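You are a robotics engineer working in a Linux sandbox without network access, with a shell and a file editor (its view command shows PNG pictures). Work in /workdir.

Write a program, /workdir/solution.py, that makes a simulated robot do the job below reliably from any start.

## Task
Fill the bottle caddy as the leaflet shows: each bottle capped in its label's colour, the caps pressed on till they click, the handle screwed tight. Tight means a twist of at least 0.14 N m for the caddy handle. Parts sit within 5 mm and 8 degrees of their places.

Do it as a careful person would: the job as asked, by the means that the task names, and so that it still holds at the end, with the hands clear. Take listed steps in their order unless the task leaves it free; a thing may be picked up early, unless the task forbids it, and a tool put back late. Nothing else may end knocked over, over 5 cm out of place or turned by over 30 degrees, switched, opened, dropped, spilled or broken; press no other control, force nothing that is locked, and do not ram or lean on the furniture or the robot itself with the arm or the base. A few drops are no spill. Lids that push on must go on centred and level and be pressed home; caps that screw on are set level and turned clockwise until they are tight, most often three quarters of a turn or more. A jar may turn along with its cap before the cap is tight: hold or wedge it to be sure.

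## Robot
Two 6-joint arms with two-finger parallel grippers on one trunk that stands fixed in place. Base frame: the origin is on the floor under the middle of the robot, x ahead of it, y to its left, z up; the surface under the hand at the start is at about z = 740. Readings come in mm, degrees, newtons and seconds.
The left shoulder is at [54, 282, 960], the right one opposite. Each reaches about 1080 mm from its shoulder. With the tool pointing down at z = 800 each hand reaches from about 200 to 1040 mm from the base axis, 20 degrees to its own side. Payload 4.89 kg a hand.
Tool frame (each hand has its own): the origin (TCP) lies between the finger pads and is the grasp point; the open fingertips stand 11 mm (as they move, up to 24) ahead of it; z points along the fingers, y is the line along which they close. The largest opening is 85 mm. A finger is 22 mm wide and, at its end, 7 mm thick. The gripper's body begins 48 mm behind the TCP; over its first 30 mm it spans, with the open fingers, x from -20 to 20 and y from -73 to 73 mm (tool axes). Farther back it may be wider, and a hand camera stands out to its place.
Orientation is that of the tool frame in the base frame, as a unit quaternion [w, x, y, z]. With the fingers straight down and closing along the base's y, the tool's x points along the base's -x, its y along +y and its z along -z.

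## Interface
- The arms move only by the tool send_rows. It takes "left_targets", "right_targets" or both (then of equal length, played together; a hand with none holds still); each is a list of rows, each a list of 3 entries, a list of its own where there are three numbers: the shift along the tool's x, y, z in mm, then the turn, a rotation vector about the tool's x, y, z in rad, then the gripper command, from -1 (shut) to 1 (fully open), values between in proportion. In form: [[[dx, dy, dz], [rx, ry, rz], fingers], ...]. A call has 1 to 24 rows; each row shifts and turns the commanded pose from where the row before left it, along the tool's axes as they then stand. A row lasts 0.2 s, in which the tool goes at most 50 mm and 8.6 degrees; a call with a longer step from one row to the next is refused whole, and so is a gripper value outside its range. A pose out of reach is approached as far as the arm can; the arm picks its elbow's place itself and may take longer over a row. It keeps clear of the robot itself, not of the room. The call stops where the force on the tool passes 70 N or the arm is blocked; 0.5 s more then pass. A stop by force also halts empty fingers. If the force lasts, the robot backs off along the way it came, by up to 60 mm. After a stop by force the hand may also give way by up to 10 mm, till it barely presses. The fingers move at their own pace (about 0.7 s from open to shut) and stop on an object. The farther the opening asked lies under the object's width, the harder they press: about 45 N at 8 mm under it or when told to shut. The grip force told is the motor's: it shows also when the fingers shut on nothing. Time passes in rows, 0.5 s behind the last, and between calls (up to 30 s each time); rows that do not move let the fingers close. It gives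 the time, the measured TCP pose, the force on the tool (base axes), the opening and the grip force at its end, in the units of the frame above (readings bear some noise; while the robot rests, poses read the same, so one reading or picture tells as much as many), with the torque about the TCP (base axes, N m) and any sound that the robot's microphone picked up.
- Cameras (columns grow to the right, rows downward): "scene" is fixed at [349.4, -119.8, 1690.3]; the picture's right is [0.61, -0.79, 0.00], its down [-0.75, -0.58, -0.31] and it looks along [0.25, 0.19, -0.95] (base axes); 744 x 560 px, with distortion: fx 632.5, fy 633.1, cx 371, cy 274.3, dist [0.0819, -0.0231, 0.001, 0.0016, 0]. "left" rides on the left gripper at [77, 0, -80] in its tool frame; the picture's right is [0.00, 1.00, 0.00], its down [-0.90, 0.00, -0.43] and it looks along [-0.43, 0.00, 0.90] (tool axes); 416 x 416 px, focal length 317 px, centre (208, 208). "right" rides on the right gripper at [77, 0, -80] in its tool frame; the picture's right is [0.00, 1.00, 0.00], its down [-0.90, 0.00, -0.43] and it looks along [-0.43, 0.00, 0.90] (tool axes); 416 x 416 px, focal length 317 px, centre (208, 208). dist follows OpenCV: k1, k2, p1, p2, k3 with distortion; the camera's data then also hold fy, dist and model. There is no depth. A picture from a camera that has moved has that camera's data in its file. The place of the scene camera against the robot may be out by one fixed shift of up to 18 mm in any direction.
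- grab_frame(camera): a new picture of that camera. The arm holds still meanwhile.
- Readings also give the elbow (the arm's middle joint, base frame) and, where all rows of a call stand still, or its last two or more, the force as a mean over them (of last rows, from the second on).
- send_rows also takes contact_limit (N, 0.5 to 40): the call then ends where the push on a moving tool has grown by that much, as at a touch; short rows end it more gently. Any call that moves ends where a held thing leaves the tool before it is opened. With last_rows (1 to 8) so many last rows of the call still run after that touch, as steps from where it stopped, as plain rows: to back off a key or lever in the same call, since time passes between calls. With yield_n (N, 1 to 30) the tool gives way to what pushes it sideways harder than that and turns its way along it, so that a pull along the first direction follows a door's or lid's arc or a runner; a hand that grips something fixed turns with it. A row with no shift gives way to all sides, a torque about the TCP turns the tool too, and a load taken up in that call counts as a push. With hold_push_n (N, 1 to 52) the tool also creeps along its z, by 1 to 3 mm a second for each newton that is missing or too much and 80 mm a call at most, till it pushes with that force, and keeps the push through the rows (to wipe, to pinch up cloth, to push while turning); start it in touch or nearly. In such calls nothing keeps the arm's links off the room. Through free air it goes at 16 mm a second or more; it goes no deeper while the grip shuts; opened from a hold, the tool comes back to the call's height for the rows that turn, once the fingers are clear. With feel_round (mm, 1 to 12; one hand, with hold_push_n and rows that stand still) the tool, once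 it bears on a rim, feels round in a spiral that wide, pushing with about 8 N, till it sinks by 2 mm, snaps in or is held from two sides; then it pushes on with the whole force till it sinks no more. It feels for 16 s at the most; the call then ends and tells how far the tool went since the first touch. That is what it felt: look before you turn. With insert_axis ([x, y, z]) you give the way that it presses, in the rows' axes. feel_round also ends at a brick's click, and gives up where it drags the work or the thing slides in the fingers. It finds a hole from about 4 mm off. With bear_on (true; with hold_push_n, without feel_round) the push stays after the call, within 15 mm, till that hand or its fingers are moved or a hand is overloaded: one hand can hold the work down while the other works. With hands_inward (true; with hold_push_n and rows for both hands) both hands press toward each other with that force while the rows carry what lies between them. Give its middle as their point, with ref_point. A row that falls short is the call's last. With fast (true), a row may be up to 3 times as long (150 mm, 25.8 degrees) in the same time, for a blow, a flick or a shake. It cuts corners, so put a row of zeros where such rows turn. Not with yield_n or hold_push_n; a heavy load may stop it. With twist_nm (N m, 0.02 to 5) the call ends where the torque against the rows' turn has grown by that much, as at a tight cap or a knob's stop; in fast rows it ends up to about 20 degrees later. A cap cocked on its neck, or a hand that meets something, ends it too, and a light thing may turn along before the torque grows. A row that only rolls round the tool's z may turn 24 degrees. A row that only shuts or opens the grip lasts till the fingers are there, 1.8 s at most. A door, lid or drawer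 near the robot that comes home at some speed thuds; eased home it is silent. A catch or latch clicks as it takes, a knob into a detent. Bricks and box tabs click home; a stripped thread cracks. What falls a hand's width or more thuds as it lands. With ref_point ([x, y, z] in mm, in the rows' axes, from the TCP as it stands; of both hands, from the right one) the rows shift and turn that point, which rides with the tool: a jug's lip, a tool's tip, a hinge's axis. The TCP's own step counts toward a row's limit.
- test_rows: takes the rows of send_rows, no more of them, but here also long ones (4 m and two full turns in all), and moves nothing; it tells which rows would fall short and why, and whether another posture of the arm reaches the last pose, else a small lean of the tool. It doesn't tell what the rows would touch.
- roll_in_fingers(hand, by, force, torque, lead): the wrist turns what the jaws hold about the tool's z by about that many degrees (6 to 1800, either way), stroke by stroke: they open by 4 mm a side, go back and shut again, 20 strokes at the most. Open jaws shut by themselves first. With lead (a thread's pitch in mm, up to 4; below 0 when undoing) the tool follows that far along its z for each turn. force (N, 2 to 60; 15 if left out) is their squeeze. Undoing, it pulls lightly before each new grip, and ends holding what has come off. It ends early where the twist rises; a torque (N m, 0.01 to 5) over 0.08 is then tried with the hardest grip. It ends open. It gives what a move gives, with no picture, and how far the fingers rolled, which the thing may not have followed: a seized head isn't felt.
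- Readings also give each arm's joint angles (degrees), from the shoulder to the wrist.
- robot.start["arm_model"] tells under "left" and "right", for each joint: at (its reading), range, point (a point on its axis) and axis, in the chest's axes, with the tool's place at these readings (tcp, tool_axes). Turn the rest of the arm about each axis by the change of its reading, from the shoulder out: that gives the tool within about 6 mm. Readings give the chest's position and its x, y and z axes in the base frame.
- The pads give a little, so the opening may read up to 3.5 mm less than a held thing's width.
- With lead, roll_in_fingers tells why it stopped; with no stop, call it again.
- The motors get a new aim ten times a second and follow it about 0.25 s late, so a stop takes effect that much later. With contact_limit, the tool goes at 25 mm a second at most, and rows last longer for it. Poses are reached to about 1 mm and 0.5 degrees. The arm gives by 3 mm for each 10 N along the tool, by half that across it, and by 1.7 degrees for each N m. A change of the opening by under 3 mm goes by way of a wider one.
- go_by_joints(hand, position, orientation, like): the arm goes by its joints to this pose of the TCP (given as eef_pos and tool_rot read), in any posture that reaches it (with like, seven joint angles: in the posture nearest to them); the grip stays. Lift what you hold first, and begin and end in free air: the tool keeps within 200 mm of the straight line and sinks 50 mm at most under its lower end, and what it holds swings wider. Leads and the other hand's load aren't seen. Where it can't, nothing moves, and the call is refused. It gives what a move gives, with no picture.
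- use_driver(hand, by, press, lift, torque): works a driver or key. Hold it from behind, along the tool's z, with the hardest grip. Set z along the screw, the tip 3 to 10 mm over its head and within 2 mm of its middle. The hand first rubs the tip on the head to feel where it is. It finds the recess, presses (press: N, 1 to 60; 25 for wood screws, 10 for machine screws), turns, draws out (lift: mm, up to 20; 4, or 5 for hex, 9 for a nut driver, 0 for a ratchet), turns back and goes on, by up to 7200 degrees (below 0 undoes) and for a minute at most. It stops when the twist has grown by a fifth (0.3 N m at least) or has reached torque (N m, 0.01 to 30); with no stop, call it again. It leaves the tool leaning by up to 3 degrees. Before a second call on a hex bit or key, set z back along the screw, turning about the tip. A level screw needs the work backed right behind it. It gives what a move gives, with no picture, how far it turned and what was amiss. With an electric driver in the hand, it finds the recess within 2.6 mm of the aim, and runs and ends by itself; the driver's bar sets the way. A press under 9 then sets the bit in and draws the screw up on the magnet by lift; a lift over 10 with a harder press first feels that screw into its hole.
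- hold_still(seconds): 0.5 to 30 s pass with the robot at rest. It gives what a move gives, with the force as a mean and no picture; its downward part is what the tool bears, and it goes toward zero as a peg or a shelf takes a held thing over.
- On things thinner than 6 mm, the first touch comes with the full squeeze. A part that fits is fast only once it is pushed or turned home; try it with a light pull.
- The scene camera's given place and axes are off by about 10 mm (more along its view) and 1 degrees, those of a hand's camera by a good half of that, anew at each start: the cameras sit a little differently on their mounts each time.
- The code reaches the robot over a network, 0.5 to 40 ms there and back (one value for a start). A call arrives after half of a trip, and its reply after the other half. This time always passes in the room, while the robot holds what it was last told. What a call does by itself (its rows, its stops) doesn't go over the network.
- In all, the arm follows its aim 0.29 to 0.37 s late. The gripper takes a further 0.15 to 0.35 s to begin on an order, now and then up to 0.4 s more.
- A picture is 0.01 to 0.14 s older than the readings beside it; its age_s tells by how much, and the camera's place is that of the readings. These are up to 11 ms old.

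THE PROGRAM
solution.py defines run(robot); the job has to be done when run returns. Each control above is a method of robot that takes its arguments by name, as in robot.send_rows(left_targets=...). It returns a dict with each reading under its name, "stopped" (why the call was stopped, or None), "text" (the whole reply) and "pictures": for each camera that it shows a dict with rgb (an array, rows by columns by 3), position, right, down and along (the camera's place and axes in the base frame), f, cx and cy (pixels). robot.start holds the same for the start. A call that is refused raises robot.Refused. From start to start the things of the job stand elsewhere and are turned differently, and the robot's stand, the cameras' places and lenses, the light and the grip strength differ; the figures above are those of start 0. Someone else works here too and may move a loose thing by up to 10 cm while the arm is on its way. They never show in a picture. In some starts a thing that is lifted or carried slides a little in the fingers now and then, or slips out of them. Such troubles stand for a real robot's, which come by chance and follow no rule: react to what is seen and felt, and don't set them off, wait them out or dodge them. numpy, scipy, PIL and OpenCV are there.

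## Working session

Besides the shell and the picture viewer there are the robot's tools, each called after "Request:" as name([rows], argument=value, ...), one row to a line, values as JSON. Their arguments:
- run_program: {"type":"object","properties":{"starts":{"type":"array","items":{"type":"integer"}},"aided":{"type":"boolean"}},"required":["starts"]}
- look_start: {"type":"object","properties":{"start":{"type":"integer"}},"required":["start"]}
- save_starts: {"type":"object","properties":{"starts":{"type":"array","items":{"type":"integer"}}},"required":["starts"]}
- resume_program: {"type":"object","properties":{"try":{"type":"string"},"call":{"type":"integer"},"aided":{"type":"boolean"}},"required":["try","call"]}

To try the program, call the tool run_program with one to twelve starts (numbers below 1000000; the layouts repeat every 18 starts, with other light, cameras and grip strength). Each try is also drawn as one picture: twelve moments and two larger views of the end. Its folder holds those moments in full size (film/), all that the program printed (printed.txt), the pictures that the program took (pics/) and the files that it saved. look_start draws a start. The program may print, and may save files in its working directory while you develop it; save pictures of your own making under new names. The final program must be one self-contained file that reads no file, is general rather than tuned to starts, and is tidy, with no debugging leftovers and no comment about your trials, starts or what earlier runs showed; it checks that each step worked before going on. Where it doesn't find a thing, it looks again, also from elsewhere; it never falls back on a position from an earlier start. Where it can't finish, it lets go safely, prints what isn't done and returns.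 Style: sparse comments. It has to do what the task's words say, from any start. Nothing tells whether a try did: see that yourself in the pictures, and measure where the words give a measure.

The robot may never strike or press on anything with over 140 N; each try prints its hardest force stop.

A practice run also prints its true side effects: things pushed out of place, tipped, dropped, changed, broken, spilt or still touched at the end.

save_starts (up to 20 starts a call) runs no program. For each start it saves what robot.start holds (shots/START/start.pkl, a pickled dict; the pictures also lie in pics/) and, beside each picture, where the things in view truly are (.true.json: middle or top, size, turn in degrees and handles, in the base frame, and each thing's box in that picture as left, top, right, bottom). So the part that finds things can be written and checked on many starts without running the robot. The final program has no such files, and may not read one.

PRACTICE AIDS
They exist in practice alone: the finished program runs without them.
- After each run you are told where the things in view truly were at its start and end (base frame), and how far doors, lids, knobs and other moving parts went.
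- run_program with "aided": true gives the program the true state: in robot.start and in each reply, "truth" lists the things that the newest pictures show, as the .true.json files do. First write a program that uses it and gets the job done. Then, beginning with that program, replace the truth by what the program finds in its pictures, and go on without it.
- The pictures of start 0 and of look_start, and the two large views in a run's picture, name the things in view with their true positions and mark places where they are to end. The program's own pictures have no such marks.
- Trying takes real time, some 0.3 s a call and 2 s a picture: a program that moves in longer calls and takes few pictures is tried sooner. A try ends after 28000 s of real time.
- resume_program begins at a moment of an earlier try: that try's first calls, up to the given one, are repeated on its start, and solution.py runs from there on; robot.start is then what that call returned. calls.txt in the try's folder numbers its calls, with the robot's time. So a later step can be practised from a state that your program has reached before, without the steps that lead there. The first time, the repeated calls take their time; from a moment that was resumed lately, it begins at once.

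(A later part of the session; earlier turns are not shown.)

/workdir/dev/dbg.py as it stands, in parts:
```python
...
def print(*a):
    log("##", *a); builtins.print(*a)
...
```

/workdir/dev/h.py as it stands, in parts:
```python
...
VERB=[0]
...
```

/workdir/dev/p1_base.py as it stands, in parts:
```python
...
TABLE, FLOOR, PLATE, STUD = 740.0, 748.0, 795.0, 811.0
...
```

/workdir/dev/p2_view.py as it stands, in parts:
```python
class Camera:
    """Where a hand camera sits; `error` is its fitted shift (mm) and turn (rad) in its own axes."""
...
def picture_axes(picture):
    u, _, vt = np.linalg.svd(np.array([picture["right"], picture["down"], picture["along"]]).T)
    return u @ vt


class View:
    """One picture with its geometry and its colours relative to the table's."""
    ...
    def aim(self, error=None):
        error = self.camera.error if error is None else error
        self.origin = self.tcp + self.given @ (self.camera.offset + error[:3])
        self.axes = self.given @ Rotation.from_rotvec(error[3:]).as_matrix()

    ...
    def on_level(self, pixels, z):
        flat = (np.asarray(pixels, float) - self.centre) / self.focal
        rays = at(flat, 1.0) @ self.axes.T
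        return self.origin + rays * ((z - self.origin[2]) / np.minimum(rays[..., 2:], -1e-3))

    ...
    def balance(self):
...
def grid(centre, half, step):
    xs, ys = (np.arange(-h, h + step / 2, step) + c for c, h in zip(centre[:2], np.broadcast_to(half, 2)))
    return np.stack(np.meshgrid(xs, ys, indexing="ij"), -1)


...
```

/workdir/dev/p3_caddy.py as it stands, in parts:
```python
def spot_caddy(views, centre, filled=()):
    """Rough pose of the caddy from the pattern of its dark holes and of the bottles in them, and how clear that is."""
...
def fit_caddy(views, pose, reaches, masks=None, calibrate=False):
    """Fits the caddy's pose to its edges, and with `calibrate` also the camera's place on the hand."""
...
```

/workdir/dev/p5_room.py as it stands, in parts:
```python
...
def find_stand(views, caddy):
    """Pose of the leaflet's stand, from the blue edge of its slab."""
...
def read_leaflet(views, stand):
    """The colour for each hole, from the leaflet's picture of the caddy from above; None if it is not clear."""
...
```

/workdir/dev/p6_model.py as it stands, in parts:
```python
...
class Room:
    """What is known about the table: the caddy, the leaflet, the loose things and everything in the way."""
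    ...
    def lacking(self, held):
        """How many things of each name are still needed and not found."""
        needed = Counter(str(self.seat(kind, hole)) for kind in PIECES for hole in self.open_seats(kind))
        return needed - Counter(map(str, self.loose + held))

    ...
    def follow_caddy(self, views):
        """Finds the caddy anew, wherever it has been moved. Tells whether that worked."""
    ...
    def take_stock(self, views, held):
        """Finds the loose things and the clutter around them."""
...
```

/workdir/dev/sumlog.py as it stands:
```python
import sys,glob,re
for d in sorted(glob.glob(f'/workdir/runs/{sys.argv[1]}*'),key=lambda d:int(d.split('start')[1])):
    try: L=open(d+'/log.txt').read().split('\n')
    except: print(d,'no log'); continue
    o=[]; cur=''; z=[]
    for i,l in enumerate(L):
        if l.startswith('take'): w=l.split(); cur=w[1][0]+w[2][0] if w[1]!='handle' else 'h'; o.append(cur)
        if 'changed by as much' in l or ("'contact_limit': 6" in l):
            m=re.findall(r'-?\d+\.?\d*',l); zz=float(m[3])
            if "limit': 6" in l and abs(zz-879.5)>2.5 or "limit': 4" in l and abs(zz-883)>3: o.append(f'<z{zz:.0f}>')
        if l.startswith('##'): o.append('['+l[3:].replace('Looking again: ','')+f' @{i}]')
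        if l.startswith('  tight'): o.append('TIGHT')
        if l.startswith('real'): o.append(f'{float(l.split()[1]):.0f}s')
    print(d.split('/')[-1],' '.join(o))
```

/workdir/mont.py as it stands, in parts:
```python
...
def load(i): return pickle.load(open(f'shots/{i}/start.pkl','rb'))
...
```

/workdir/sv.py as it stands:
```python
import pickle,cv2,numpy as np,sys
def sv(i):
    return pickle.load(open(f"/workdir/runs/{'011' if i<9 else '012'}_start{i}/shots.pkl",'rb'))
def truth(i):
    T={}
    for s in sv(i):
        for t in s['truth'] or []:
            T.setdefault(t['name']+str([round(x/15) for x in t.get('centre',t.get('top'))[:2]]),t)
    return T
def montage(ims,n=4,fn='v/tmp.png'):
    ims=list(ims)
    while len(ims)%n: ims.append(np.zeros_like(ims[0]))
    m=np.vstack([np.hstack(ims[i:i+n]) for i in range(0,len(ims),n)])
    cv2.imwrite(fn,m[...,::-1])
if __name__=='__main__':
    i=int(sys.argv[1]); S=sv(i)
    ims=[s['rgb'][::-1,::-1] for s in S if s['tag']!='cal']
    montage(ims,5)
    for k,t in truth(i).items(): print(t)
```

Request:
run_program(starts=[35,26,28,33,52,43,48,45,36,37,38,47])

```text
start 35: the program ran to its end; ended at 1079 s after 601 calls; force stops 0; side effects: none; picture: runs/017_start35/film.png
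truly, at the start (base frame, mm): bottle caddy middle [598.0, -78.0, 775.0], turned -88.0 degrees; small vinegar bottle middle [331.0, 24.0, 801.0], turned -136.0 degrees; small vinegar bottle middle [376.0, -355.0, 801.0], turned 14.0 degrees; small soy sauce bottle middle [686.0, -331.0, 801.0], turned 71.0 degrees; small soy sauce bottle middle [634.0, 225.0, 801.0], turned 137.0 degrees; small fish sauce bottle middle [712.0, 134.0, 801.0], turned 1.0 degrees; small fish sauce bottle middle [671.0, -257.0, 801.0], turned -74.0 degrees; small cooking oil bottle middle [505.0, 130.0, 801.0], turned 170.0 degrees; small cooking oil bottle middle [588.0, -279.0, 801.0], turned 34.0 degrees; bottle cap middle [425.0, -268.0, 749.0], turned -58.0 degrees; bottle cap middle [410.0, -41.0, 749.0], turned -98.0 degrees; bottle cap middle [476.0, 73.0, 749.0], turned -174.0 degrees; bottle cap middle [477.0, -149.0, 749.0], turned 4.0 degrees; bottle cap middle [737.0, -228.0, 749.0], turned 110.0 degrees; bottle cap middle [501.0, 215.0, 749.0], turned 172.0 degrees; bottle cap middle [333.0, -51.0, 749.0], turned -37.0 degrees
truly, at the end (base frame, mm): bottle caddy middle [599.0, -78.0, 775.0], turned -88.0 degrees; small vinegar bottle middle [556.0, 16.0, 809.0], turned -137.0 degrees; small vinegar bottle middle [633.0, 19.0, 809.0], turned 14.0 degrees; small soy sauce bottle middle [636.0, -44.0, 809.0], turned 72.0 degrees; small soy sauce bottle middle [559.0, -46.0, 809.0], turned 136.0 degrees; small fish sauce bottle middle [562.0, -111.0, 809.0], turned 1.0 degrees; small fish sauce bottle middle [639.0, -107.0, 809.0], turned -75.0 degrees; small cooking oil bottle middle [564.0, -175.0, 809.0], turned 170.0 degrees; small cooking oil bottle middle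 [640.0, -171.0, 809.0], turned 34.0 degrees; bottle cap middle [633.0, 19.0, 863.0], turned -58.0 degrees; bottle cap middle [556.0, 16.0, 863.0], turned -53.0 degrees; bottle cap middle [559.0, -46.0, 863.0], turned -176.0 degrees; bottle cap middle [636.0, -44.0, 863.0], turned -11.0 degrees; bottle cap middle [562.0, -111.0, 863.0], turned 109.0 degrees; bottle cap middle [639.0, -107.0, 863.0], turned 173.0 degrees; bottle cap middle [640.0, -171.0, 863.0], turned -37.0 degrees
The caddy is filled, capped and has its handle.

start 26: the program ran to its end; ended at 1011 s after 565 calls; force stops 0; side effects: none; picture: runs/017_start26/film.png
truly, at the start (base frame, mm): bottle caddy middle [726.0, 16.0, 775.0], turned -88.0 degrees; small vinegar bottle middle [518.0, -2.0, 801.0], turned -12.0 degrees; small vinegar bottle middle [742.0, -255.0, 801.0], turned -49.0 degrees; small soy sauce bottle middle [647.0, -165.0, 801.0], turned -94.0 degrees; small soy sauce bottle middle [452.0, 76.0, 801.0], turned 91.0 degrees; small fish sauce bottle middle [597.0, 309.0, 801.0], turned -2.0 degrees; small fish sauce bottle middle [814.0, -164.0, 801.0], turned -102.0 degrees; small cooking oil bottle middle [739.0, 280.0, 801.0], turned 120.0 degrees; small cooking oil bottle middle [815.0, -242.0, 801.0], turned 3.0 degrees; bottle cap middle [579.0, 6.0, 749.0], turned -68.0 degrees; bottle cap middle [804.0, 190.0, 749.0], turned 154.0 degrees; bottle cap middle [550.0, 87.0, 749.0], turned 114.0 degrees; bottle cap middle [578.0, -65.0, 749.0], turned 133.0 degrees; bottle cap middle [935.0, -289.0, 749.0], turned 43.0 degrees; bottle cap middle [532.0, 145.0, 749.0], turned 136.0 degrees; bottle cap middle [689.0, 211.0, 749.0], turned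 -29.0 degrees
truly, at the end (base frame, mm): bottle caddy middle [726.0, 16.0, 775.0], turned -88.0 degrees; small vinegar bottle middle [761.0, 113.0, 809.0], turned -14.0 degrees; small vinegar bottle middle [685.0, 112.0, 809.0], turned -48.0 degrees; small soy sauce bottle middle [765.0, 50.0, 809.0], turned -94.0 degrees; small soy sauce bottle middle [688.0, 46.0, 809.0], turned 91.0 degrees; small fish sauce bottle middle [766.0, -13.0, 809.0], turned -2.0 degrees; small fish sauce bottle middle [689.0, -15.0, 809.0], turned -102.0 degrees; small cooking oil bottle middle [690.0, -80.0, 809.0], turned 121.0 degrees; small cooking oil bottle middle [767.0, -77.0, 809.0], turned 3.0 degrees; bottle cap middle [761.0, 113.0, 863.0], turned -68.0 degrees; bottle cap middle [685.0, 112.0, 863.0], turned -116.0 degrees; bottle cap middle [765.0, 50.0, 863.0], turned 129.0 degrees; bottle cap middle [688.0, 46.0, 863.0], turned 164.0 degrees; bottle cap middle [766.0, -13.0, 863.0], turned 42.0 degrees; bottle cap middle [689.0, -15.0, 863.0], turned 136.0 degrees; bottle cap middle [690.0, -80.0, 863.0], turned 16.0 degrees
The caddy is filled, capped and has its handle.

start 28: the simulator could not run this start; take another

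start 33: the program ran to its end; ended at 975 s after 528 calls; force stops 0; side effects: none; picture: runs/017_start33/film.png
truly, at the start (base frame, mm): bottle caddy middle [646.0, -28.0, 775.0], turned -90.0 degrees; small vinegar bottle middle [731.0, 245.0, 801.0], turned -118.0 degrees; small vinegar bottle middle [738.0, -286.0, 801.0], turned -149.0 degrees; small soy sauce bottle middle [336.0, -117.0, 801.0], turned 43.0 degrees; small soy sauce bottle middle [409.0, 191.0, 801.0], turned 171.0 degrees; small fish sauce bottle middle [477.0, 133.0, 801.0], turned 66.0 degrees; small fish sauce bottle middle [570.0, -222.0, 801.0], turned 46.0 degrees; small cooking oil bottle middle [445.0, -127.0, 801.0], turned 80.0 degrees; small cooking oil bottle middle [409.0, -260.0, 801.0], turned -52.0 degrees; bottle cap middle [566.0, 150.0, 749.0], turned 94.0 degrees; bottle cap middle [515.0, 216.0, 749.0], turned 133.0 degrees; bottle cap middle [317.0, 69.0, 749.0], turned -138.0 degrees; bottle cap middle [649.0, -317.0, 749.0], turned -54.0 degrees; bottle cap middle [500.0, -63.0, 749.0], turned 24.0 degrees; bottle cap middle [404.0, 103.0, 749.0], turned -24.0 degrees; bottle cap middle [463.0, 35.0, 749.0], turned 5.0 degrees
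truly, at the end (base frame, mm): bottle caddy middle [646.0, -28.0, 775.0], turned -90.0 degrees; small vinegar bottle middle [684.0, 67.0, 809.0], turned -118.0 degrees; small vinegar bottle middle [608.0, 67.0, 809.0], turned -149.0 degrees; small soy sauce bottle middle [608.0, 5.0, 809.0], turned 43.0 degrees; small soy sauce bottle middle [685.0, 5.0, 809.0], turned 171.0 degrees; small fish sauce bottle middle [609.0, -62.0, 809.0], turned 65.0 degrees; small fish sauce bottle middle [683.0, -62.0, 809.0], turned 46.0 degrees; small cooking oil bottle middle [607.0, -125.0, 809.0], turned 81.0 degrees; small cooking oil bottle middle [683.0, -126.0, 809.0], turned -52.0 degrees; bottle cap middle [608.0, 67.0, 863.0], turned 140.0 degrees; bottle cap middle [684.0, 67.0, 863.0], turned 133.0 degrees; bottle cap middle [685.0, 5.0, 863.0], turned -139.0 degrees; bottle cap middle [608.0, 5.0, 863.0], turned 21.0 degrees; bottle cap middle [683.0, -62.0, 863.0], turned 24.0 degrees; bottle cap middle [609.0, -62.0, 863.0], turned -24.0 degrees; bottle cap middle [607.0, -125.0, 863.0], turned 5.0 degrees
The caddy is filled, capped and has its handle.

start 52: the program ran to its end; ended at 1335 s after 700 calls; force stops 0; side effects: none; picture: runs/017_start52/film.png
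truly, at the start (base frame, mm): bottle caddy middle [660.0, 20.0, 775.0], turned -90.0 degrees; small vinegar bottle middle [620.0, 215.0, 801.0], turned 155.0 degrees; small vinegar bottle middle [413.0, -124.0, 801.0], turned 154.0 degrees; small soy sauce bottle middle [721.0, -200.0, 801.0], turned -23.0 degrees; small soy sauce bottle middle [499.0, 46.0, 801.0], turned -56.0 degrees; small fish sauce bottle middle [392.0, 40.0, 801.0], turned 21.0 degrees; small fish sauce bottle middle [648.0, -206.0, 801.0], turned 45.0 degrees; small cooking oil bottle middle [627.0, 315.0, 801.0], turned 161.0 degrees; small cooking oil bottle middle [824.0, -255.0, 801.0], turned 173.0 degrees; bottle cap middle [476.0, -138.0, 749.0], turned -143.0 degrees; bottle cap middle [720.0, 307.0, 749.0], turned 32.0 degrees; bottle cap middle [488.0, 285.0, 749.0], turned -158.0 degrees; bottle cap middle [626.0, -276.0, 749.0], turned -119.0 degrees; bottle cap middle [781.0, 96.0, 749.0], turned 87.0 degrees; bottle cap middle [548.0, 263.0, 749.0], turned -72.0 degrees; bottle cap middle [439.0, -39.0, 749.0], turned 20.0 degrees
truly, at the end (base frame, mm): bottle caddy middle [668.0, -21.0, 775.0], turned -90.0 degrees; small vinegar bottle middle [705.0, 76.0, 809.0], turned 155.0 degrees; small vinegar bottle middle [629.0, 74.0, 809.0], turned 154.0 degrees; small soy sauce bottle middle [705.0, 10.0, 809.0], turned -23.0 degrees; small soy sauce bottle middle [630.0, 12.0, 809.0], turned -55.0 degrees; small fish sauce bottle middle [631.0, -52.0, 809.0], turned 20.0 degrees; small fish sauce bottle middle [706.0, -53.0, 809.0], turned 46.0 degrees; small cooking oil bottle middle [629.0, -118.0, 809.0], turned 164.0 degrees; small cooking oil bottle middle [706.0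, -118.0, 809.0], turned 158.0 degrees; bottle cap middle [629.0, 74.0, 863.0], turned -143.0 degrees; bottle cap middle [705.0, 76.0, 863.0], turned 33.0 degrees; bottle cap middle [705.0, 10.0, 863.0], turned 119.0 degrees; bottle cap middle [630.0, 12.0, 863.0], turned -30.0 degrees; bottle cap middle [631.0, -52.0, 863.0], turned 86.0 degrees; bottle cap middle [706.0, -53.0, 863.0], turned -73.0 degrees; bottle cap middle [706.0, -118.0, 863.0], turned 20.0 degrees
Looking again: the caddy is no longer where it was.
Looking again: the blue bottle slipped out of the fingers.
Looking again: the red cap slipped out of the fingers.
The caddy is filled, capped and has its handle.

start 43: the program ran to its end; ended at 825 s after 453 calls; force stops 0; side effects: none; picture: runs/017_start43/film.png
truly, at the start (base frame, mm): bottle caddy middle [609.0, -34.0, 775.0], turned -90.0 degrees; small vinegar bottle middle [344.0, 95.0, 801.0], turned 99.0 degrees; small vinegar bottle middle [692.0, -249.0, 801.0], turned -3.0 degrees; small soy sauce bottle middle [817.0, -312.0, 801.0], turned -121.0 degrees; small soy sauce bottle middle [569.0, 219.0, 801.0], turned -141.0 degrees; small fish sauce bottle middle [661.0, 163.0, 801.0], turned -77.0 degrees; small fish sauce bottle middle [471.0, -80.0, 801.0], turned 86.0 degrees; small cooking oil bottle middle [425.0, 281.0, 801.0], turned 170.0 degrees; small cooking oil bottle middle [528.0, -216.0, 801.0], turned -9.0 degrees; bottle cap middle [461.0, 101.0, 749.0], turned 96.0 degrees; bottle cap middle [705.0, 257.0, 749.0], turned -43.0 degrees; bottle cap middle [378.0, -13.0, 749.0], turned 127.0 degrees; bottle cap middle [438.0, -12.0, 749.0], turned 30.0 degrees; bottle cap middle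 [633.0, -217.0, 749.0], turned -96.0 degrees; bottle cap middle [508.0, 136.0, 749.0], turned -94.0 degrees; bottle cap middle [725.0, -29.0, 749.0], turned 101.0 degrees
truly, at the end (base frame, mm): bottle caddy middle [609.0, -34.0, 775.0], turned -90.0 degrees; small vinegar bottle middle [570.0, 63.0, 809.0], turned 100.0 degrees; small vinegar bottle middle [645.0, 61.0, 809.0], turned -1.0 degrees; small soy sauce bottle middle [572.0, -2.0, 809.0], turned -154.0 degrees; small soy sauce bottle middle [648.0, -2.0, 809.0], turned -140.0 degrees; small fish sauce bottle middle [648.0, -67.0, 809.0], turned -77.0 degrees; small fish sauce bottle middle [569.0, -67.0, 809.0], turned 87.0 degrees; small cooking oil bottle middle [573.0, -130.0, 809.0], turned 169.0 degrees; small cooking oil bottle middle [647.0, -130.0, 809.0], turned -9.0 degrees; bottle cap middle [570.0, 63.0, 863.0], turned 96.0 degrees; bottle cap middle [645.0, 61.0, 863.0], turned -43.0 degrees; bottle cap middle [648.0, -2.0, 863.0], turned 127.0 degrees; bottle cap middle [572.0, -2.0, 863.0], turned 34.0 degrees; bottle cap middle [569.0, -67.0, 863.0], turned -171.0 degrees; bottle cap middle [648.0, -67.0, 863.0], turned -78.0 degrees; bottle cap middle [647.0, -130.0, 863.0], turned 102.0 degrees
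Stopped: row 1 steps farther than a row can; nothing moved.
Not done: handle.

start 48: the simulator could not run this start; take another

start 45: the program did not end by itself; ended at 143 s after 84 calls; force stops 0; side effects: none; picture: runs/017_start45/film.png
truly, at the start (base frame, mm): bottle caddy middle [619.0, 109.0, 775.0], turned -91.0 degrees; small vinegar bottle middle [466.0, 130.0, 801.0], turned 127.0 degrees; small vinegar bottle middle [383.0, -132.0, 801.0], turned 152.0 degrees; small soy sauce bottle middle [687.0, -159.0, 801.0], turned -16.0 degrees; small soy sauce bottle middle [520.0, 366.0, 801.0], turned 150.0 degrees; small fish sauce bottle middle [359.0, 340.0, 801.0], turned 76.0 degrees; small fish sauce bottle middle [448.0, -8.0, 801.0], turned 103.0 degrees; small cooking oil bottle middle [793.0, 368.0, 801.0], turned -73.0 degrees; small cooking oil bottle middle [641.0, -89.0, 801.0], turned 177.0 degrees; bottle cap middle [671.0, 295.0, 749.0], turned -13.0 degrees; bottle cap middle [594.0, 326.0, 749.0], turned 30.0 degrees; bottle cap middle [462.0, 212.0, 749.0], turned -23.0 degrees; bottle cap middle [858.0, -200.0, 749.0], turned 45.0 degrees; bottle cap middle [379.0, -199.0, 749.0], turned -48.0 degrees; bottle cap middle [467.0, 49.0, 749.0], turned -88.0 degrees; bottle cap middle [341.0, 119.0, 749.0], turned 22.0 degrees
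truly, at the end (base frame, mm): bottle caddy middle [619.0, 109.0, 775.0], turned -91.0 degrees; small vinegar bottle middle [466.0, 130.0, 801.0], turned 127.0 degrees; small vinegar bottle middle [383.0, -132.0, 801.0], turned 152.0 degrees; small soy sauce bottle middle [687.0, -159.0, 801.0], turned -16.0 degrees; small soy sauce bottle middle [520.0, 366.0, 801.0], turned 150.0 degrees; small fish sauce bottle middle [359.0, 340.0, 801.0], turned 76.0 degrees; small fish sauce bottle middle [448.0, -8.0, 801.0], turned 103.0 degrees; small cooking oil bottle middle [793.0, 368.0, 801.0], turned -73.0 degrees; small cooking oil bottle middle [641.0, -89.0, 801.0], turned 177.0 degrees; bottle cap middle [671.0, 295.0, 749.0], turned -13.0 degrees; bottle cap middle [594.0, 326.0, 749.0], turned 30.0 degrees; bottle cap middle [462.0, 212.0, 749.0], turned -23.0 degrees; bottle cap middle [858.0, -200.0, 749.0], turned 45.0 degrees; bottle cap middle [379.0, -199.0, 749.0], turned -48.0 degrees; bottle cap middle [467.0, 49.0, 749.0], turned -88.0 degrees; bottle cap middle [341.0, 119.0, 749.0], turned 22.0 degrees

start 36: the program ran to its end; ended at 1539 s after 843 calls; force stops 0; side effects: none; picture: runs/017_start36/film.png
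truly, at the start (base frame, mm): bottle caddy middle [680.0, -6.0, 775.0], turned -93.0 degrees; small vinegar bottle middle [634.0, 174.0, 801.0], turned 166.0 degrees; small vinegar bottle middle [700.0, -313.0, 801.0], turned 92.0 degrees; small soy sauce bottle middle [605.0, -210.0, 801.0], turned 110.0 degrees; small soy sauce bottle middle [589.0, 278.0, 801.0], turned -104.0 degrees; small fish sauce bottle middle [669.0, 259.0, 801.0], turned 99.0 degrees; small fish sauce bottle middle [391.0, -52.0, 801.0], turned 166.0 degrees; small cooking oil bottle middle [408.0, 55.0, 801.0], turned 58.0 degrees; small cooking oil bottle middle [702.0, -204.0, 801.0], turned -124.0 degrees; bottle cap middle [496.0, 283.0, 749.0], turned -119.0 degrees; bottle cap middle [529.0, -105.0, 749.0], turned 157.0 degrees; bottle cap middle [516.0, 128.0, 749.0], turned 172.0 degrees; bottle cap middle [537.0, 11.0, 749.0], turned 9.0 degrees; bottle cap middle [495.0, -163.0, 749.0], turned -73.0 degrees; bottle cap middle [558.0, 211.0, 749.0], turned 161.0 degrees; bottle cap middle [508.0, -55.0, 749.0], turned -95.0 degrees
truly, at the end (base frame, mm): bottle caddy middle [680.0, -6.0, 775.0], turned -93.0 degrees; small vinegar bottle middle [649.0, 91.0, 809.0], turned 166.0 degrees; small vinegar bottle middle [724.0, 88.0, 809.0], turned 92.0 degrees; small soy sauce bottle middle [643.0, 28.0, 809.0], turned 110.0 degrees; small soy sauce bottle middle [718.0, 24.0, 809.0], turned -103.0 degrees; small fish sauce bottle middle [717.0, -41.0, 809.0], turned 105.0 degrees; small fish sauce bottle middle [638.0, -37.0, 809.0], turned 166.0 degrees; small cooking oil bottle middle [638.0, -99.0, 809.0], turned 53.0 degrees; small cooking oil bottle middle [712.0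, -105.0, 809.0], turned -124.0 degrees; bottle cap middle [724.0, 88.0, 863.0], turned -60.0 degrees; bottle cap middle [649.0, 91.0, 863.0], turned -173.0 degrees; bottle cap middle [718.0, 24.0, 863.0], turned 173.0 degrees; bottle cap middle [643.0, 28.0, 863.0], turned 9.0 degrees; bottle cap middle [638.0, -37.0, 863.0], turned 22.0 degrees; bottle cap middle [717.0, -41.0, 863.0], turned 160.0 degrees; bottle cap middle [638.0, -99.0, 863.0], turned -95.0 degrees
Looking again: the blue cap slipped out of the fingers.
Looking again: the blue cap does not click on.
Looking again: the blue cap does not click on.
Looking again: the blue cap does not click on.
Looking again: the blue cap is no longer where it was.
The caddy is filled, capped and has its handle.

start 37: the program ran to its end; ended at 1147 s after 607 calls; force stops 0; side effects: none; picture: runs/017_start37/film.png
truly, at the start (base frame, mm): bottle caddy middle [746.0, -23.0, 775.0], turned -90.0 degrees; small vinegar bottle middle [746.0, 192.0, 801.0], turned 150.0 degrees; small vinegar bottle middle [563.0, -339.0, 801.0], turned -64.0 degrees; small soy sauce bottle middle [857.0, -225.0, 801.0], turned -115.0 degrees; small soy sauce bottle middle [646.0, 231.0, 801.0], turned 52.0 degrees; small fish sauce bottle middle [472.0, 151.0, 801.0], turned -58.0 degrees; small fish sauce bottle middle [720.0, -236.0, 801.0], turned 150.0 degrees; small cooking oil bottle middle [517.0, -15.0, 801.0], turned 139.0 degrees; small cooking oil bottle middle [579.0, -157.0, 801.0], turned 96.0 degrees; bottle cap middle [584.0, -42.0, 749.0], turned 155.0 degrees; bottle cap middle [811.0, 286.0, 749.0], turned 89.0 degrees; bottle cap middle [876.0, 46.0, 749.0], turned 34.0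 degrees; bottle cap middle [632.0, -27.0, 749.0], turned -93.0 degrees; bottle cap middle [750.0, -302.0, 749.0], turned -84.0 degrees; bottle cap middle [814.0, 165.0, 749.0], turned 48.0 degrees; bottle cap middle [566.0, 65.0, 749.0], turned 76.0 degrees
truly, at the end (base frame, mm): bottle caddy middle [746.0, -23.0, 775.0], turned -90.0 degrees; small vinegar bottle middle [782.0, 71.0, 809.0], turned 151.0 degrees; small vinegar bottle middle [707.0, 71.0, 809.0], turned -65.0 degrees; small soy sauce bottle middle [707.0, 9.0, 809.0], turned -115.0 degrees; small soy sauce bottle middle [783.0, 10.0, 809.0], turned 52.0 degrees; small fish sauce bottle middle [708.0, -56.0, 809.0], turned -57.0 degrees; small fish sauce bottle middle [782.0, -56.0, 809.0], turned 150.0 degrees; small cooking oil bottle middle [708.0, -121.0, 809.0], turned 139.0 degrees; small cooking oil bottle middle [784.0, -119.0, 809.0], turned 96.0 degrees; bottle cap middle [707.0, 71.0, 863.0], turned 154.0 degrees; bottle cap middle [782.0, 71.0, 863.0], turned 164.0 degrees; bottle cap middle [783.0, 10.0, 863.0], turned 34.0 degrees; bottle cap middle [707.0, 9.0, 863.0], turned -93.0 degrees; bottle cap middle [708.0, -56.0, 863.0], turned -129.0 degrees; bottle cap middle [782.0, -56.0, 863.0], turned 108.0 degrees; bottle cap middle [708.0, -121.0, 863.0], turned 76.0 degrees
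Looking again: the blue bottle slipped out of the fingers.
The caddy is filled, capped and has its handle.

start 38: the program ran to its end; ended at 975 s after 535 calls; force stops 0; side effects: none; picture: runs/017_start38/film.png
truly, at the start (base frame, mm): bottle caddy middle [613.0, 131.0, 775.0], turned -89.0 degrees; small vinegar bottle middle [486.0, 34.0, 801.0], turned 136.0 degrees; small vinegar bottle middle [808.0, -133.0, 801.0], turned 71.0 degrees; small soy sauce bottle middle [667.0, -89.0, 801.0], turned 83.0 degrees; small soy sauce bottle middle [469.0, 313.0, 801.0], turned -89.0 degrees; small fish sauce bottle middle [499.0, 412.0, 801.0], turned 64.0 degrees; small fish sauce bottle middle [351.0, -100.0, 801.0], turned 48.0 degrees; small cooking oil bottle middle [695.0, 365.0, 801.0], turned 90.0 degrees; small cooking oil bottle middle [463.0, -47.0, 801.0], turned -16.0 degrees; bottle cap middle [483.0, 209.0, 749.0], turned -60.0 degrees; bottle cap middle [602.0, 316.0, 749.0], turned 129.0 degrees; bottle cap middle [728.0, 94.0, 749.0], turned 32.0 degrees; bottle cap middle [609.0, -74.0, 749.0], turned -169.0 degrees; bottle cap middle [384.0, -22.0, 749.0], turned -25.0 degrees; bottle cap middle [766.0, 422.0, 749.0], turned 170.0 degrees; bottle cap middle [387.0, 106.0, 749.0], turned -108.0 degrees
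truly, at the end (base frame, mm): bottle caddy middle [613.0, 131.0, 775.0], turned -89.0 degrees; small vinegar bottle middle [649.0, 229.0, 809.0], turned 136.0 degrees; small vinegar bottle middle [573.0, 227.0, 809.0], turned 147.0 degrees; small soy sauce bottle middle [575.0, 162.0, 809.0], turned 83.0 degrees; small soy sauce bottle middle [652.0, 164.0, 809.0], turned -89.0 degrees; small fish sauce bottle middle [650.0, 100.0, 809.0], turned 64.0 degrees; small fish sauce bottle middle [575.0, 100.0, 809.0], turned 48.0 degrees; small cooking oil bottle middle [652.0, 36.0, 809.0], turned 90.0 degrees; small cooking oil bottle middle [577.0, 33.0, 809.0], turned -16.0 degrees; bottle cap middle [649.0, 229.0, 863.0], turned -60.0 degrees; bottle cap middle [573.0, 227.0, 863.0], turned -155.0 degrees; bottle cap middle [652.0, 164.0, 863.0], turned 34.0 degrees; bottle cap middle [575.0, 162.0, 863.0], turned 176.0 degrees; bottle cap middle [575.0, 100.0, 863.0], turned -26.0 degrees; bottle cap middle [650.0, 100.0, 863.0], turned -145.0 degrees; bottle cap middle [577.0, 33.0, 863.0], turned -108.0 degrees
The caddy is filled, capped and has its handle.

start 47: the program ran to its end; ended at 1160 s after 618 calls; force stops 0; side effects: none; picture: runs/017_start47/film.png
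truly, at the start (base frame, mm): bottle caddy middle [639.0, -21.0, 775.0], turned -96.0 degrees; small vinegar bottle middle [512.0, 286.0, 801.0], turned -18.0 degrees; small vinegar bottle middle [466.0, -172.0, 801.0], turned -40.0 degrees; small soy sauce bottle middle [630.0, -220.0, 801.0], turned -169.0 degrees; small soy sauce bottle middle [349.0, 63.0, 801.0], turned 165.0 degrees; small fish sauce bottle middle [346.0, 267.0, 801.0], turned -46.0 degrees; small fish sauce bottle middle [394.0, -172.0, 801.0], turned -15.0 degrees; small cooking oil bottle middle [497.0, 121.0, 801.0], turned 90.0 degrees; small cooking oil bottle middle [739.0, -314.0, 801.0], turned -105.0 degrees; bottle cap middle [415.0, 126.0, 749.0], turned 70.0 degrees; bottle cap middle [736.0, 167.0, 749.0], turned 153.0 degrees; bottle cap middle [639.0, 171.0, 749.0], turned -148.0 degrees; bottle cap middle [295.0, -197.0, 749.0], turned -101.0 degrees; bottle cap middle [350.0, -52.0, 749.0], turned 70.0 degrees; bottle cap middle [681.0, 257.0, 749.0], turned -132.0 degrees; bottle cap middle [416.0, -53.0, 749.0], turned 29.0 degrees
truly, at the end (base frame, mm): bottle caddy middle [639.0, -21.0, 775.0], turned -96.0 degrees; small vinegar bottle middle [687.0, 69.0, 809.0], turned -16.0 degrees; small vinegar bottle middle [612.0, 79.0, 809.0], turned -41.0 degrees; small soy sauce bottle middle [680.0, 5.0, 809.0], turned -170.0 degrees; small soy sauce bottle middle [603.0, 14.0, 809.0], turned 165.0 degrees; small fish sauce bottle middle [672.0, -58.0, 809.0], turned -45.0 degrees; small fish sauce bottle middle [598.0, -49.0, 809.0], turned -16.0 degrees; small cooking oil bottle middle [590.0, -112.0, 809.0], turned 91.0 degrees; small cooking oil bottle middle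 [665.0, -122.0, 809.0], turned -105.0 degrees; bottle cap middle [612.0, 79.0, 863.0], turned 70.0 degrees; bottle cap middle [687.0, 69.0, 863.0], turned 169.0 degrees; bottle cap middle [603.0, 14.0, 863.0], turned -73.0 degrees; bottle cap middle [680.0, 5.0, 863.0], turned -102.0 degrees; bottle cap middle [598.0, -49.0, 863.0], turned 70.0 degrees; bottle cap middle [672.0, -58.0, 863.0], turned -132.0 degrees; bottle cap middle [665.0, -122.0, 863.0], turned 30.0 degrees
The caddy is filled, capped and has its handle.
```

```bash
cd /workdir/dev; python3 sumlog.py 017; ls ../runs/017_start45; cat ../runs/017_start45/printed.txt; tail -5 ../runs/017_start45/calls.txt; tail -25 ../runs/017_start43/log.txt | cut -c1-220
```

```text
017_start26 gb <z894> <z883> rb <z897> bb <z897> yb <z896> gb <z895> rb <z895> bb <z892> yb <z896> gc <z794> rc <z793> bc <z791> yc <z794> gc <z792> rc <z796> bc <z792> yc <z787> h <z896> [The caddy is filled, capped and has its handle. @768] 2532s
/workdir/runs/017_start28 no log
017_start33 gb <z896> rb <z897> bb <z894> yb <z896> gb <z896> rb <z899> bb <z896> yb <z896> gc <z793> rc <z791> bc <z794> yc <z792> gc <z795> rc <z794> bc <z791> yc <z792> h <z912> [The caddy is filled, capped and has its handle. @734] 2391s
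017_start35 bb <z894> bc <z793> gb <z897> rb <z899> bb <z895> <z884> yb <z895> gb <z898> rb <z895> bb <z896> yb <z898> gc <z792> rc <z792> bc <z794> yc <z791> gc <z792> rc <z794> bc <z794> yc <z793> h <z899> [The caddy is filled, capped and has its handle. @818] 2646s
017_start36 gb <z895> rb <z895> bb <z897> yb <z896> gb <z895> rb <z897> bb <z897> <z882> yb <z897> gc <z792> rc <z795> bc <z793> yc <z794> gc <z793> rc <z793> bc <z794> [the blue cap slipped out of the fingers. @506] yc <z791> bc <z785> bc <z793> <z899> <z899> [the blue cap does not click on. @662] bc <z793> <z898> <z899> [the blue cap does not click on. @770] bc <z794> <z899> <z899> [the blue cap does not click on. @876] bc <z793> [the blue cap is no longer where it was. @962] bc <z783> bc <z783> bc <z793> h <z896> [The caddy is filled, capped and has its handle. @1283] 3480s
017_start37 rc <z796> yc <z795> gb <z895> rb <z893> bb <z898> yb <z895> gb <z895> rb <z897> bb <z895> [the blue bottle slipped out of the fingers. @328] bb <z896> yb <z894> gc <z796> rc <z793> bc <z793> yc <z792> gc <z791> rc <z796> bc <z795> yc <z794> h <z896> [The caddy is filled, capped and has its handle. @867] 2701s
017_start38 rc <z794> gb <z897> rb <z896> bb <z897> yb <z895> gb <z896> rb <z896> bb <z895> yb <z895> gc <z796> rc <z792> bc <z793> yc <z793> gc <z792> rc <z796> bc <z791> yc <z792> h <z897> [The caddy is filled, capped and has its handle. @735] 2506s
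017_start43 yc <z792> gb <z896> rb <z895> bb <z895> yb <z897> gb <z895> rb <z894> bb <z897> yb <z895> gc <z793> rc <z794> bc <z792> yc <z793> gc <z792> rc <z792> bc <z793> yc <z792> h <z898> [Stopped: row 1 steps farther than a row can; nothing moved. @625] [Not done: handle. @627] 2130s
/workdir/runs/017_start45 no log
017_start47 gc <z796> gb <z897> rb <z895> bb <z897> yb <z898> gb <z896> rb <z894> bb <z893> yb <z893> gc <z795> rc <z792> bc <z793> yc <z792> gc <z790> rc <z793> bc <z792> yc <z794> h <z899> [The caddy is filled, capped and has its handle. @872] 2748s
/workdir/runs/017_start48 no log
017_start52 bc <z796> gb [the caddy is no longer where it was. @141] gb <z895> rb <z896> bb <z897> [the blue bottle slipped out of the fingers. @300] bb <z895> yb <z896> gb <z896> rb <z895> bb <z896> yb <z896> <z883> gc <z792> rc <z795> [the red cap slipped out of the fingers. @583] rc <z793> bc <z794> yc <z791> gc <z793> bc <z794> yc <z792> h <z791> rc <z794> h <z783> h <z900> [The caddy is filled, capped and has its handle. @1097] 3096s
calls.txt
film
film.png
pics
printed.txt
solution.py
80 135.8 s grab_frame
81 139.5 s send_rows
82 139.5 s grab_frame
83 143.4 s send_rows
84 143.5 s grab_frame
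    r 789.4 [ 428.4 -304.3 1034.8   58.     0.2    0.1] F [0.4, 0.0, -0.3] T [0.02, -0.03, 0.0] w 16.6   
    r 792.6 [ 608.9  -36.2 1035.9   -0.1    0.2    0.2] F [0.6, 0.3, -0.5] T [-0.02, -0.03, 0.0] w 16.6   
    r 793.9 [ 608.   -35.5 1015.4   -0.2   -0.1   -0.1] F [0.9, -0.3, 0.8] T [-0.01, 0.0, 0.01] w 16.6   
    pic 436
    r 798.0 [609.1 -33.9 948.1  96.2   0.2   0.1] F [-2.8, -2.3, 0.0] T [0.04, -0.03, -0.02] w 16.6   
    r 799.2 [609.7 -33.1 949.7  96.2   0.4   0.3] F [-1.7, -0.2, 0.2] T [-0.08, 0.12, 0.02] w 16.6   
    # 439
    r 800.4 [608.6 -33.3 951.2  96.2   0.1  -0.1] F [0.2, -1.1, -1.5] T [-0.18, -0.09, 0.02] w 16.6   
    r 801.6 [608.8 -33.7 951.5  96.2   0.   -0.2] F [-0.8, -1.0, -0.7] T [-0.11, 0.04, 0.0] w 16.6   
    r 803.3 [609.  -32.9 948.2  96.2   0.1  -0.1] F [0.2, -0.5, 0.6] T [-0.03, -0.01, 0.03] w 16.6 {'contact_limit': 3} stopped in row 4 (right hand): the force on the tool changed by as much as was asked; the commanded 
    r 805.9 [608.9 -33.9 947.7  36.    0.1  -0.1] F [-1.1, -0.1, 3.0] T [-0.03, 0.07, 0.05] w 16.6 {'hold_push_n': 5, 'twist_nm': 0.16}  
    r 808.5 [608.7 -34.  947.5 -23.9  -0.1   0.1] F [3.3, 4.3, 3.8] T [-0.05, 0.06, 0.05] w 16.6 {'hold_push_n': 5, 'twist_nm': 0.16}  
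    r 811.1 [608.9 -34.  947.3 -83.8  -0.    0.2] F [3.0, 2.6, 4.0] T [-0.05, -0.19, 0.03] w 16.6 {'hold_push_n': 5, 'twist_nm': 0.16}  
    r 812.3 [608.8 -34.  947.3 -83.8  -0.    0.2] F [3.4, 3.2, 2.2] T [-0.06, 0.01, 0.03] w 16.6   
    r 813.5 [608.8 -34.  947.3 -83.8   0.2   0.2] F [3.0, 3.8, 1.6] T [-0.03, 0.0, -0.03] w 16.6   
    r 814.8 [608.7 -34.  947.3 -83.8   0.2   0.2] F [2.2, 2.9, 3.0] T [-0.04, -0.02, 0.01] w 16.6   
    r 816.0 [608.8 -34.  947.3 -83.8   0.2   0.2] F [0.9, 4.0, 1.2] T [-0.05, -0.05, 0.0] w 16.6   
    # 449
    r 817.3 [608.8 -34.  947.3 -83.8   0.2   0.2] F [1.2, 3.5, -1.8] T [0.0, -0.04, 0.05] w 16.6   
    r 818.5 [608.8 -34.  947.3 -83.8   0.2   0.2] F [1.7, 4.7, -3.3] T [0.01, -0.07, 0.01] w 16.6   
    r 821.3 [608.9 -33.9 947.2 -83.8   0.1   0.1] F [-0.2, -0.2, 0.6] T [-0.02, 0.0, 0.04] w 85.1   
## Stopped: row 1 steps farther than a row can; nothing moved.
    r 824.9 [ 402.  -419.4 1132.5   -0.     0.2   -0.1] F [-0.7, -0.4, -0.4] T [0.02, -0.02, -0.02] w 85.1   
## Not done: handle.
real 2130.1809198856354 cpu 92.580552598
```

```bash
cd /workdir/runs/017_start45; ls pics | head -80 | tr '\n' ' '; cat calls.txt | tr '\n' ';' | cut -c1-2500; cat pics/$(ls pics | grep json | tail -1); ls ../017_start28 ../017_start48; free -m
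```

```text
000_left.json 000_left.png 000_right.json 000_right.png 000_scene.json 000_scene.png 003_right.json 003_right.png 006_right.json 006_right.png 008_right.json 008_right.png 011_right.json 011_right.png 013_right.json 013_right.png 017_left.json 017_left.png 020_left.json 020_left.png 022_left.json 022_left.png 025_left.json 025_left.png 027_left.json 027_left.png 030_left.json 030_left.png 032_left.json 032_left.png 034_left.json 034_left.png 036_left.json 036_left.png 039_left.json 039_left.png 041_left.json 041_left.png 043_left.json 043_left.png 049_right.json 049_right.png 051_right.json 051_right.png 053_right.json 053_right.png 055_right.json 055_right.png 058_right.json 058_right.png 060_right.json 060_right.png 062_right.json 062_right.png 066_right.json 066_right.png 069_right.json 069_right.png 071_right.json 071_right.png 074_right.json 074_right.png 076_right.json 076_right.png 079_right.json 079_right.png 081_right.json 081_right.png 084_right.json 084_right.png 088_left.json 088_left.png 090_left.json 090_left.png 093_left.json 093_left.png 095_left.json 095_left.png 098_left.json 098_left.png 1 1.9 s send_rows;2 3.5 s send_rows;3 3.5 s grab_frame;4 5.7 s send_rows;5 5.7 s grab_frame;6 8.9 s send_rows;7 8.9 s grab_frame;8 11.7 s send_rows;9 11.7 s grab_frame;10 14.4 s send_rows;11 14.5 s grab_frame;12 19.2 s send_rows;13 22.0 s send_rows;14 22.0 s grab_frame;15 24.2 s send_rows;16 24.3 s grab_frame;17 27.2 s send_rows;18 27.2 s grab_frame;19 29.9 s send_rows;20 29.9 s grab_frame;21 32.6 s send_rows;22 32.6 s grab_frame;23 35.5 s send_rows;24 35.5 s grab_frame;25 37.0 s send_rows;26 37.0 s grab_frame;27 38.7 s send_rows;28 38.7 s grab_frame;29 40.2 s send_rows;30 40.2 s grab_frame;31 41.7 s send_rows;32 41.8 s grab_frame;33 43.4 s send_rows;34 43.4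 s grab_frame;35 45.0 s send_rows;36 45.0 s grab_frame;37 47.0 s send_rows;38 50.8 s send_rows;39 52.5 s send_rows;40 52.5 s grab_frame;41 54.0 s send_rows;42 54.1 s grab_frame;43 55.6 s send_rows;44 55.6 s grab_frame;45 57.2 s send_rows;46 57.2 s grab_frame;47 58.8 s send_rows;48 58.8 s grab_frame;49 60.3 s send_rows;50 60.3 s grab_frame;51 62.1 s send_rows;52 62.1 s grab_frame;53 86.0 s send_rows;54 86.8 s send_rows;55 86.8 s grab_frame;56 91.4 s send_rows;57 91.4 s grab_frame;58 94.0 s send_rows;59 94.0 s grab_frame;60 98.0 s send_rows;61 98.0 s grab_frame;62 102.3 s send_rows;63 102.3 s grab_frame;64 106.1 s send_rows;65 106.1 s grab_frame;66 110.1 s send_rows;67 110.1 s grab_frame;68 113.2 s send_rows;69 113.2 s grab_frame;70 116.1 s send_rows;71 119.6 s send_rows;72 119.6 s grab_frame;73 125.0 s send_rows;74 125.0 s grab_frame;75 127.5 s send_rows;76 127.5 s grab_frame;77 131.3 s send_rows;78 131.4 s grab_frame;79 135.8 s send_rows;80 135.8 s grab_frame;81 139.5 s send_rows;82 139.5 s grab_frame;83 143.4 s send_rows;84 143.5 s grab_frame;
{"position": [434.3, 300.6, 1098.9], "right": [0.9418, 0.3362, 0.0019], "down": [0.3027, -0.8502, 0.4307], "along": [0.1465, -0.4051, -0.9025], "f": 316.6, "cx": 208.0, "cy": 208.0, "age_s": 0.034}../017_start28:
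pics
printed.txt
solution.py

../017_start48:
pics
printed.txt
solution.py
               total        used        free      shared  buff/cache   available
Mem:            3987         407        3442          13         394        3579
Swap:              0           0           0
```

View /workdir/runs/017_start45/film.png

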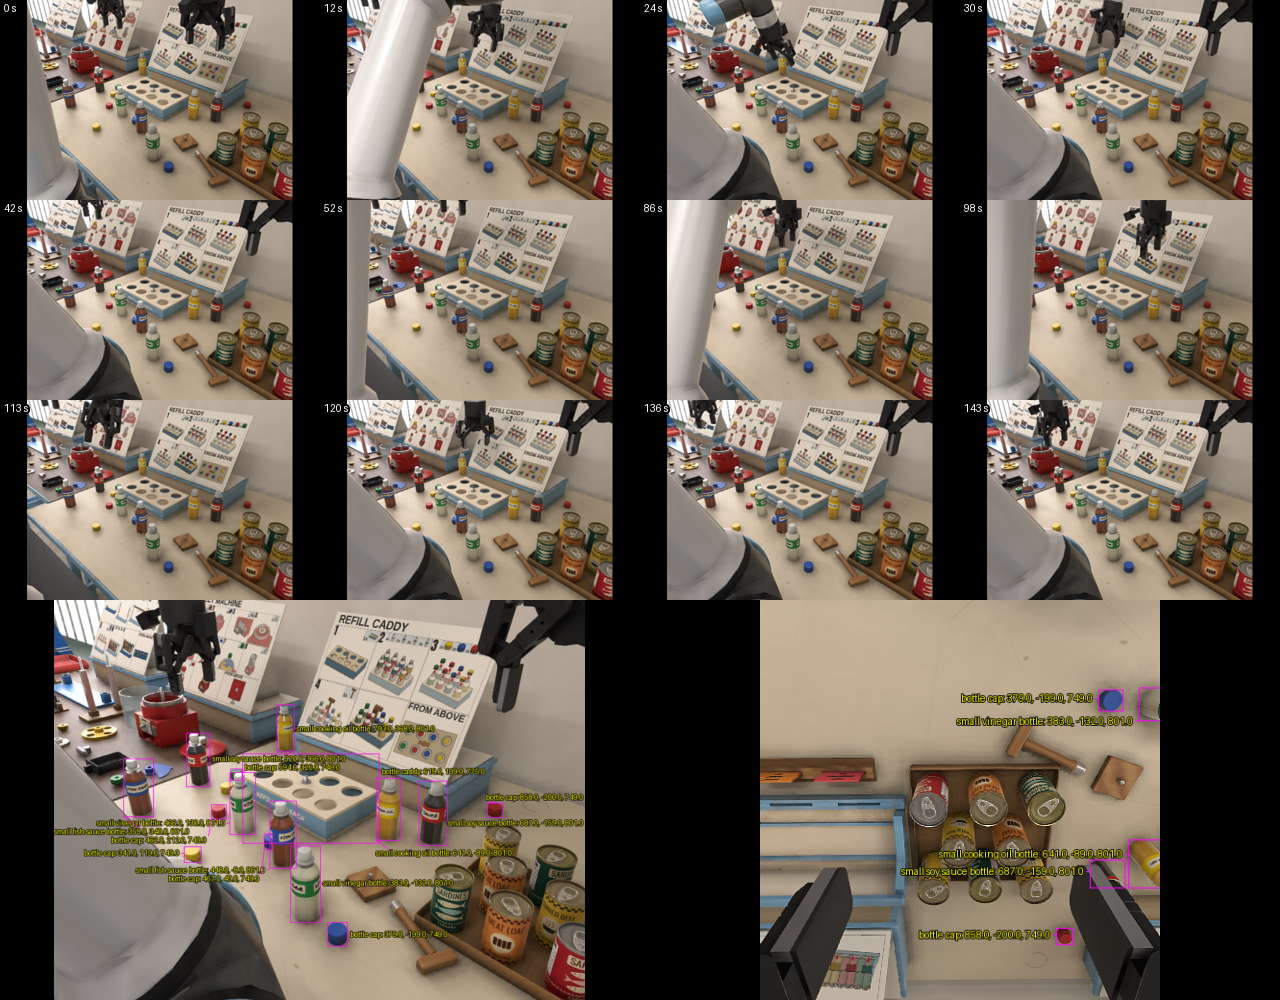

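```bash
cd /workdir/dev; cat > frompics.py <<'E'
from h import *
import json,types
from PIL import Image
def frompics(run):
    d=f'/workdir/runs/{run}/pics/'; cams={}; V=[]
    for f in sorted(glob.glob(d+'*.json')):
        n,hand=os.path.basename(f)[:-5].split('_')
        if hand=='scene' or n=='000': continue
        p=json.load(open(f)); p['rgb']=np.array(Image.open(f[:-4]+'png').convert('RGB'))
        A=picture_axes(p); C=np.array([[0,1,0],[-.9,0,-.43],[-.43,0,.9]]).T; u,_,vt=np.linalg.svd(C); C=u@vt
        tool=A@C.T; tcp=np.array(p['position'])-tool@[77,0,-80]
        if hand not in cams: cams[hand]=Camera(p,tcp,tool)
        v=View(p,cams[hand],tcp,85.); v.hand=hand; v.k=int(n); V.append(v)
    for hand in cams:
        W=[v for v in V if v.hand==hand][:5]
        cad,_=spot_caddy(W[:1],W[0].on_level(W[0].centre,PLATE)); cad,_=fit_caddy(W[:1],cad,(8,5,3))
        cad,_=fit_caddy(W,cad,(16,12,8,5,3),calibrate=True); cams[hand].tint=np.median([v.tint for v in W],0)
        for v in W: v.balance()
        cad,_=fit_caddy(W,cad,(3,2,2),calibrate=True)
    for v in V: v.aim(); v.balance()
    return V,cad
E
cat > t32.py <<'E'
from frompics import *
import time,resource,h
V,cad=frompics('017_start45'); print(len(V),cad)
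h.VERB[0]=1
for n in (24,40):
    W=V[:n]; r=Room(); r.centre=r.caddy=cad; r.stand=find_stand(W,cad); r.colours=read_leaflet(W,r.stand); r.cells=grid(cad-[60,0,0],(380,500),3)
    t=time.time(); r.follow_caddy(W); r.take_stock(W,[]); print(n,dict(r.lacking([])),time.time()-t,resource.getrusage(0).ru_maxrss/1e3)
E
OMP_NUM_THREADS=1 timeout 500 python3 t32.py 2>&1 | grep -v "seat\|hollow" | cut -c1-200
```

```text
39 [620.85 107.55  -1.09]
caddy [(array([620.33, 107.96,  -1.13]), np.float64(0.5715448257154483)), (array([620.33, 107.96,  -1.13]), np.float64(0.5716804557168046))]
  cand yellow bottle [642.58 -89.85 740.  ] [0. 0. 1.] 0.62
  cand yellow bottle [794.4  366.56 740.  ] [0. 0. 1.] 0.6
  cand red bottle [521.46 364.35 740.  ] [0. 0. 1.] 0.58
  cand red bottle [ 687.07 -158.96  740.  ] [0. 0. 1.] 0.49
  cand blue bottle [449.1   -8.52 740.  ] [0. 0. 1.] 0.42
  cand green bottle [467.22 127.97 740.  ] [0. 0. 1.] 0.38
  cand green bottle [ 383.55 -131.76  740.  ] [0. 0. 1.] 0.37
  cand red bottle [899.73 591.28 740.  ] [0. 0. 1.] 0.25
  cand green cap [595.56 323.82 740.  ] [0. 0. 1.] 1.0
  cand blue cap [467.96  47.06 740.  ] [0. 0. 1.] 0.96
  cand blue cap [ 380.03 -200.04  740.  ] [0. 0. 1.] 0.95
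  cand red cap [463.56 209.83 740.  ] [0. 0. 1.] 0.86
  cand green cap [672.64 293.24 740.  ] [0. 0. 1.] 0.69
  cand yellow cap [536.92 281.34 740.  ] [0. 0. 1.] 0.68
  cand red cap [ 859.08 -199.14  740.  ] [0. 0. 1.] 0.67
  cand yellow cap [342.67 118.22 740.  ] [0. 0. 1.] 0.64
  cand red cap [863.44 599.85 754.  ] [-0.92 -0.39 -0.  ] 0.33
  cand red cap [853.69 596.17 754.  ] [-0.91 -0.42 -0.  ] 0.22
  cand yellow cap [ 658.19 -285.31  740.  ] [0. 0. 1.] 0.19
  cand handle [ 486.25 -222.19  748.6 ] [-0.42 -0.91  0.  ] 0.68
  cand handle [ 482.79 -221.14  763.6 ] [-0.39 -0.91 -0.12] 0.61
  cand handle [ 487.55 -217.03  748.6 ] [-0.43 -0.89  0.14] 0.35
  cand handle [ 491.24 -218.48  748.6 ] [-0.56 -0.78  0.28] 0.24
  cand handle [ 486.02 -390.8   748.6 ] [-0.01  1.   -0.07] 0.21
  cand handle [ 497.25 -244.58  755.  ] [0. 0. 1.] 0.17
  cand handle [ 433.9  -306.62  755.  ] [0. 0. 1.] 0.17
24 {'blue bottle': 1} 22.32258677482605 604.268
caddy [(array([620.32, 107.92,  -1.21]), np.float64(0.557609710550887)), (array([620.32, 107.92,  -1.21]), np.float64(0.5575163398692811))]
  cand yellow bottle [794.6  366.63 740.  ] [0. 0. 1.] 0.66
  cand yellow bottle [642.43 -89.83 740.  ] [0. 0. 1.] 0.64
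  cand red bottle [521.54 364.66 740.  ] [0. 0. 1.] 0.64
  cand blue bottle [360.84 338.21 740.  ] [0. 0. 1.] 0.53
  cand red bottle [ 686.73 -159.19  740.  ] [0. 0. 1.] 0.51
  cand blue bottle [448.49  -8.4  740.  ] [0. 0. 1.] 0.49
  cand green bottle [466.22 128.97 740.  ] [0. 0. 1.] 0.46
  cand green bottle [ 383.16 -131.7   740.  ] [0. 0. 1.] 0.36
  cand red bottle [899.73 591.28 740.  ] [0. 0. 1.] 0.25
  cand red bottle [846.55 571.99 740.  ] [0. 0. 1.] 0.16
  cand green cap [595.54 323.91 740.  ] [0. 0. 1.] 0.97
  cand blue cap [468.02  47.01 740.  ] [0. 0. 1.] 0.95
  cand blue cap [ 379.68 -200.35  740.  ] [0. 0. 1.] 0.89
  cand red cap [463.55 209.89 740.  ] [0. 0. 1.] 0.86
  cand green cap [672.77 293.13 740.  ] [0. 0. 1.] 0.84
  cand yellow cap [342.69 118.12 740.  ] [0. 0. 1.] 0.73
  cand yellow cap [537.07 281.42 740.  ] [0. 0. 1.] 0.72
  cand red cap [ 859.06 -199.21  740.  ] [0. 0. 1.] 0.56
  cand yellow cap [ 654.61 -284.97  740.  ] [0. 0. 1.] 0.17
  cand handle [ 486.21 -222.23  748.6 ] [-0.42 -0.91  0.  ] 0.67
  cand handle [ 486.2  -222.24  748.6 ] [-0.42 -0.91  0.  ] 0.67
  cand handle [ 482.2 -222.2  763.6] [-0.39 -0.91 -0.14] 0.52
40 {} 23.779813528060913 612.852
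```

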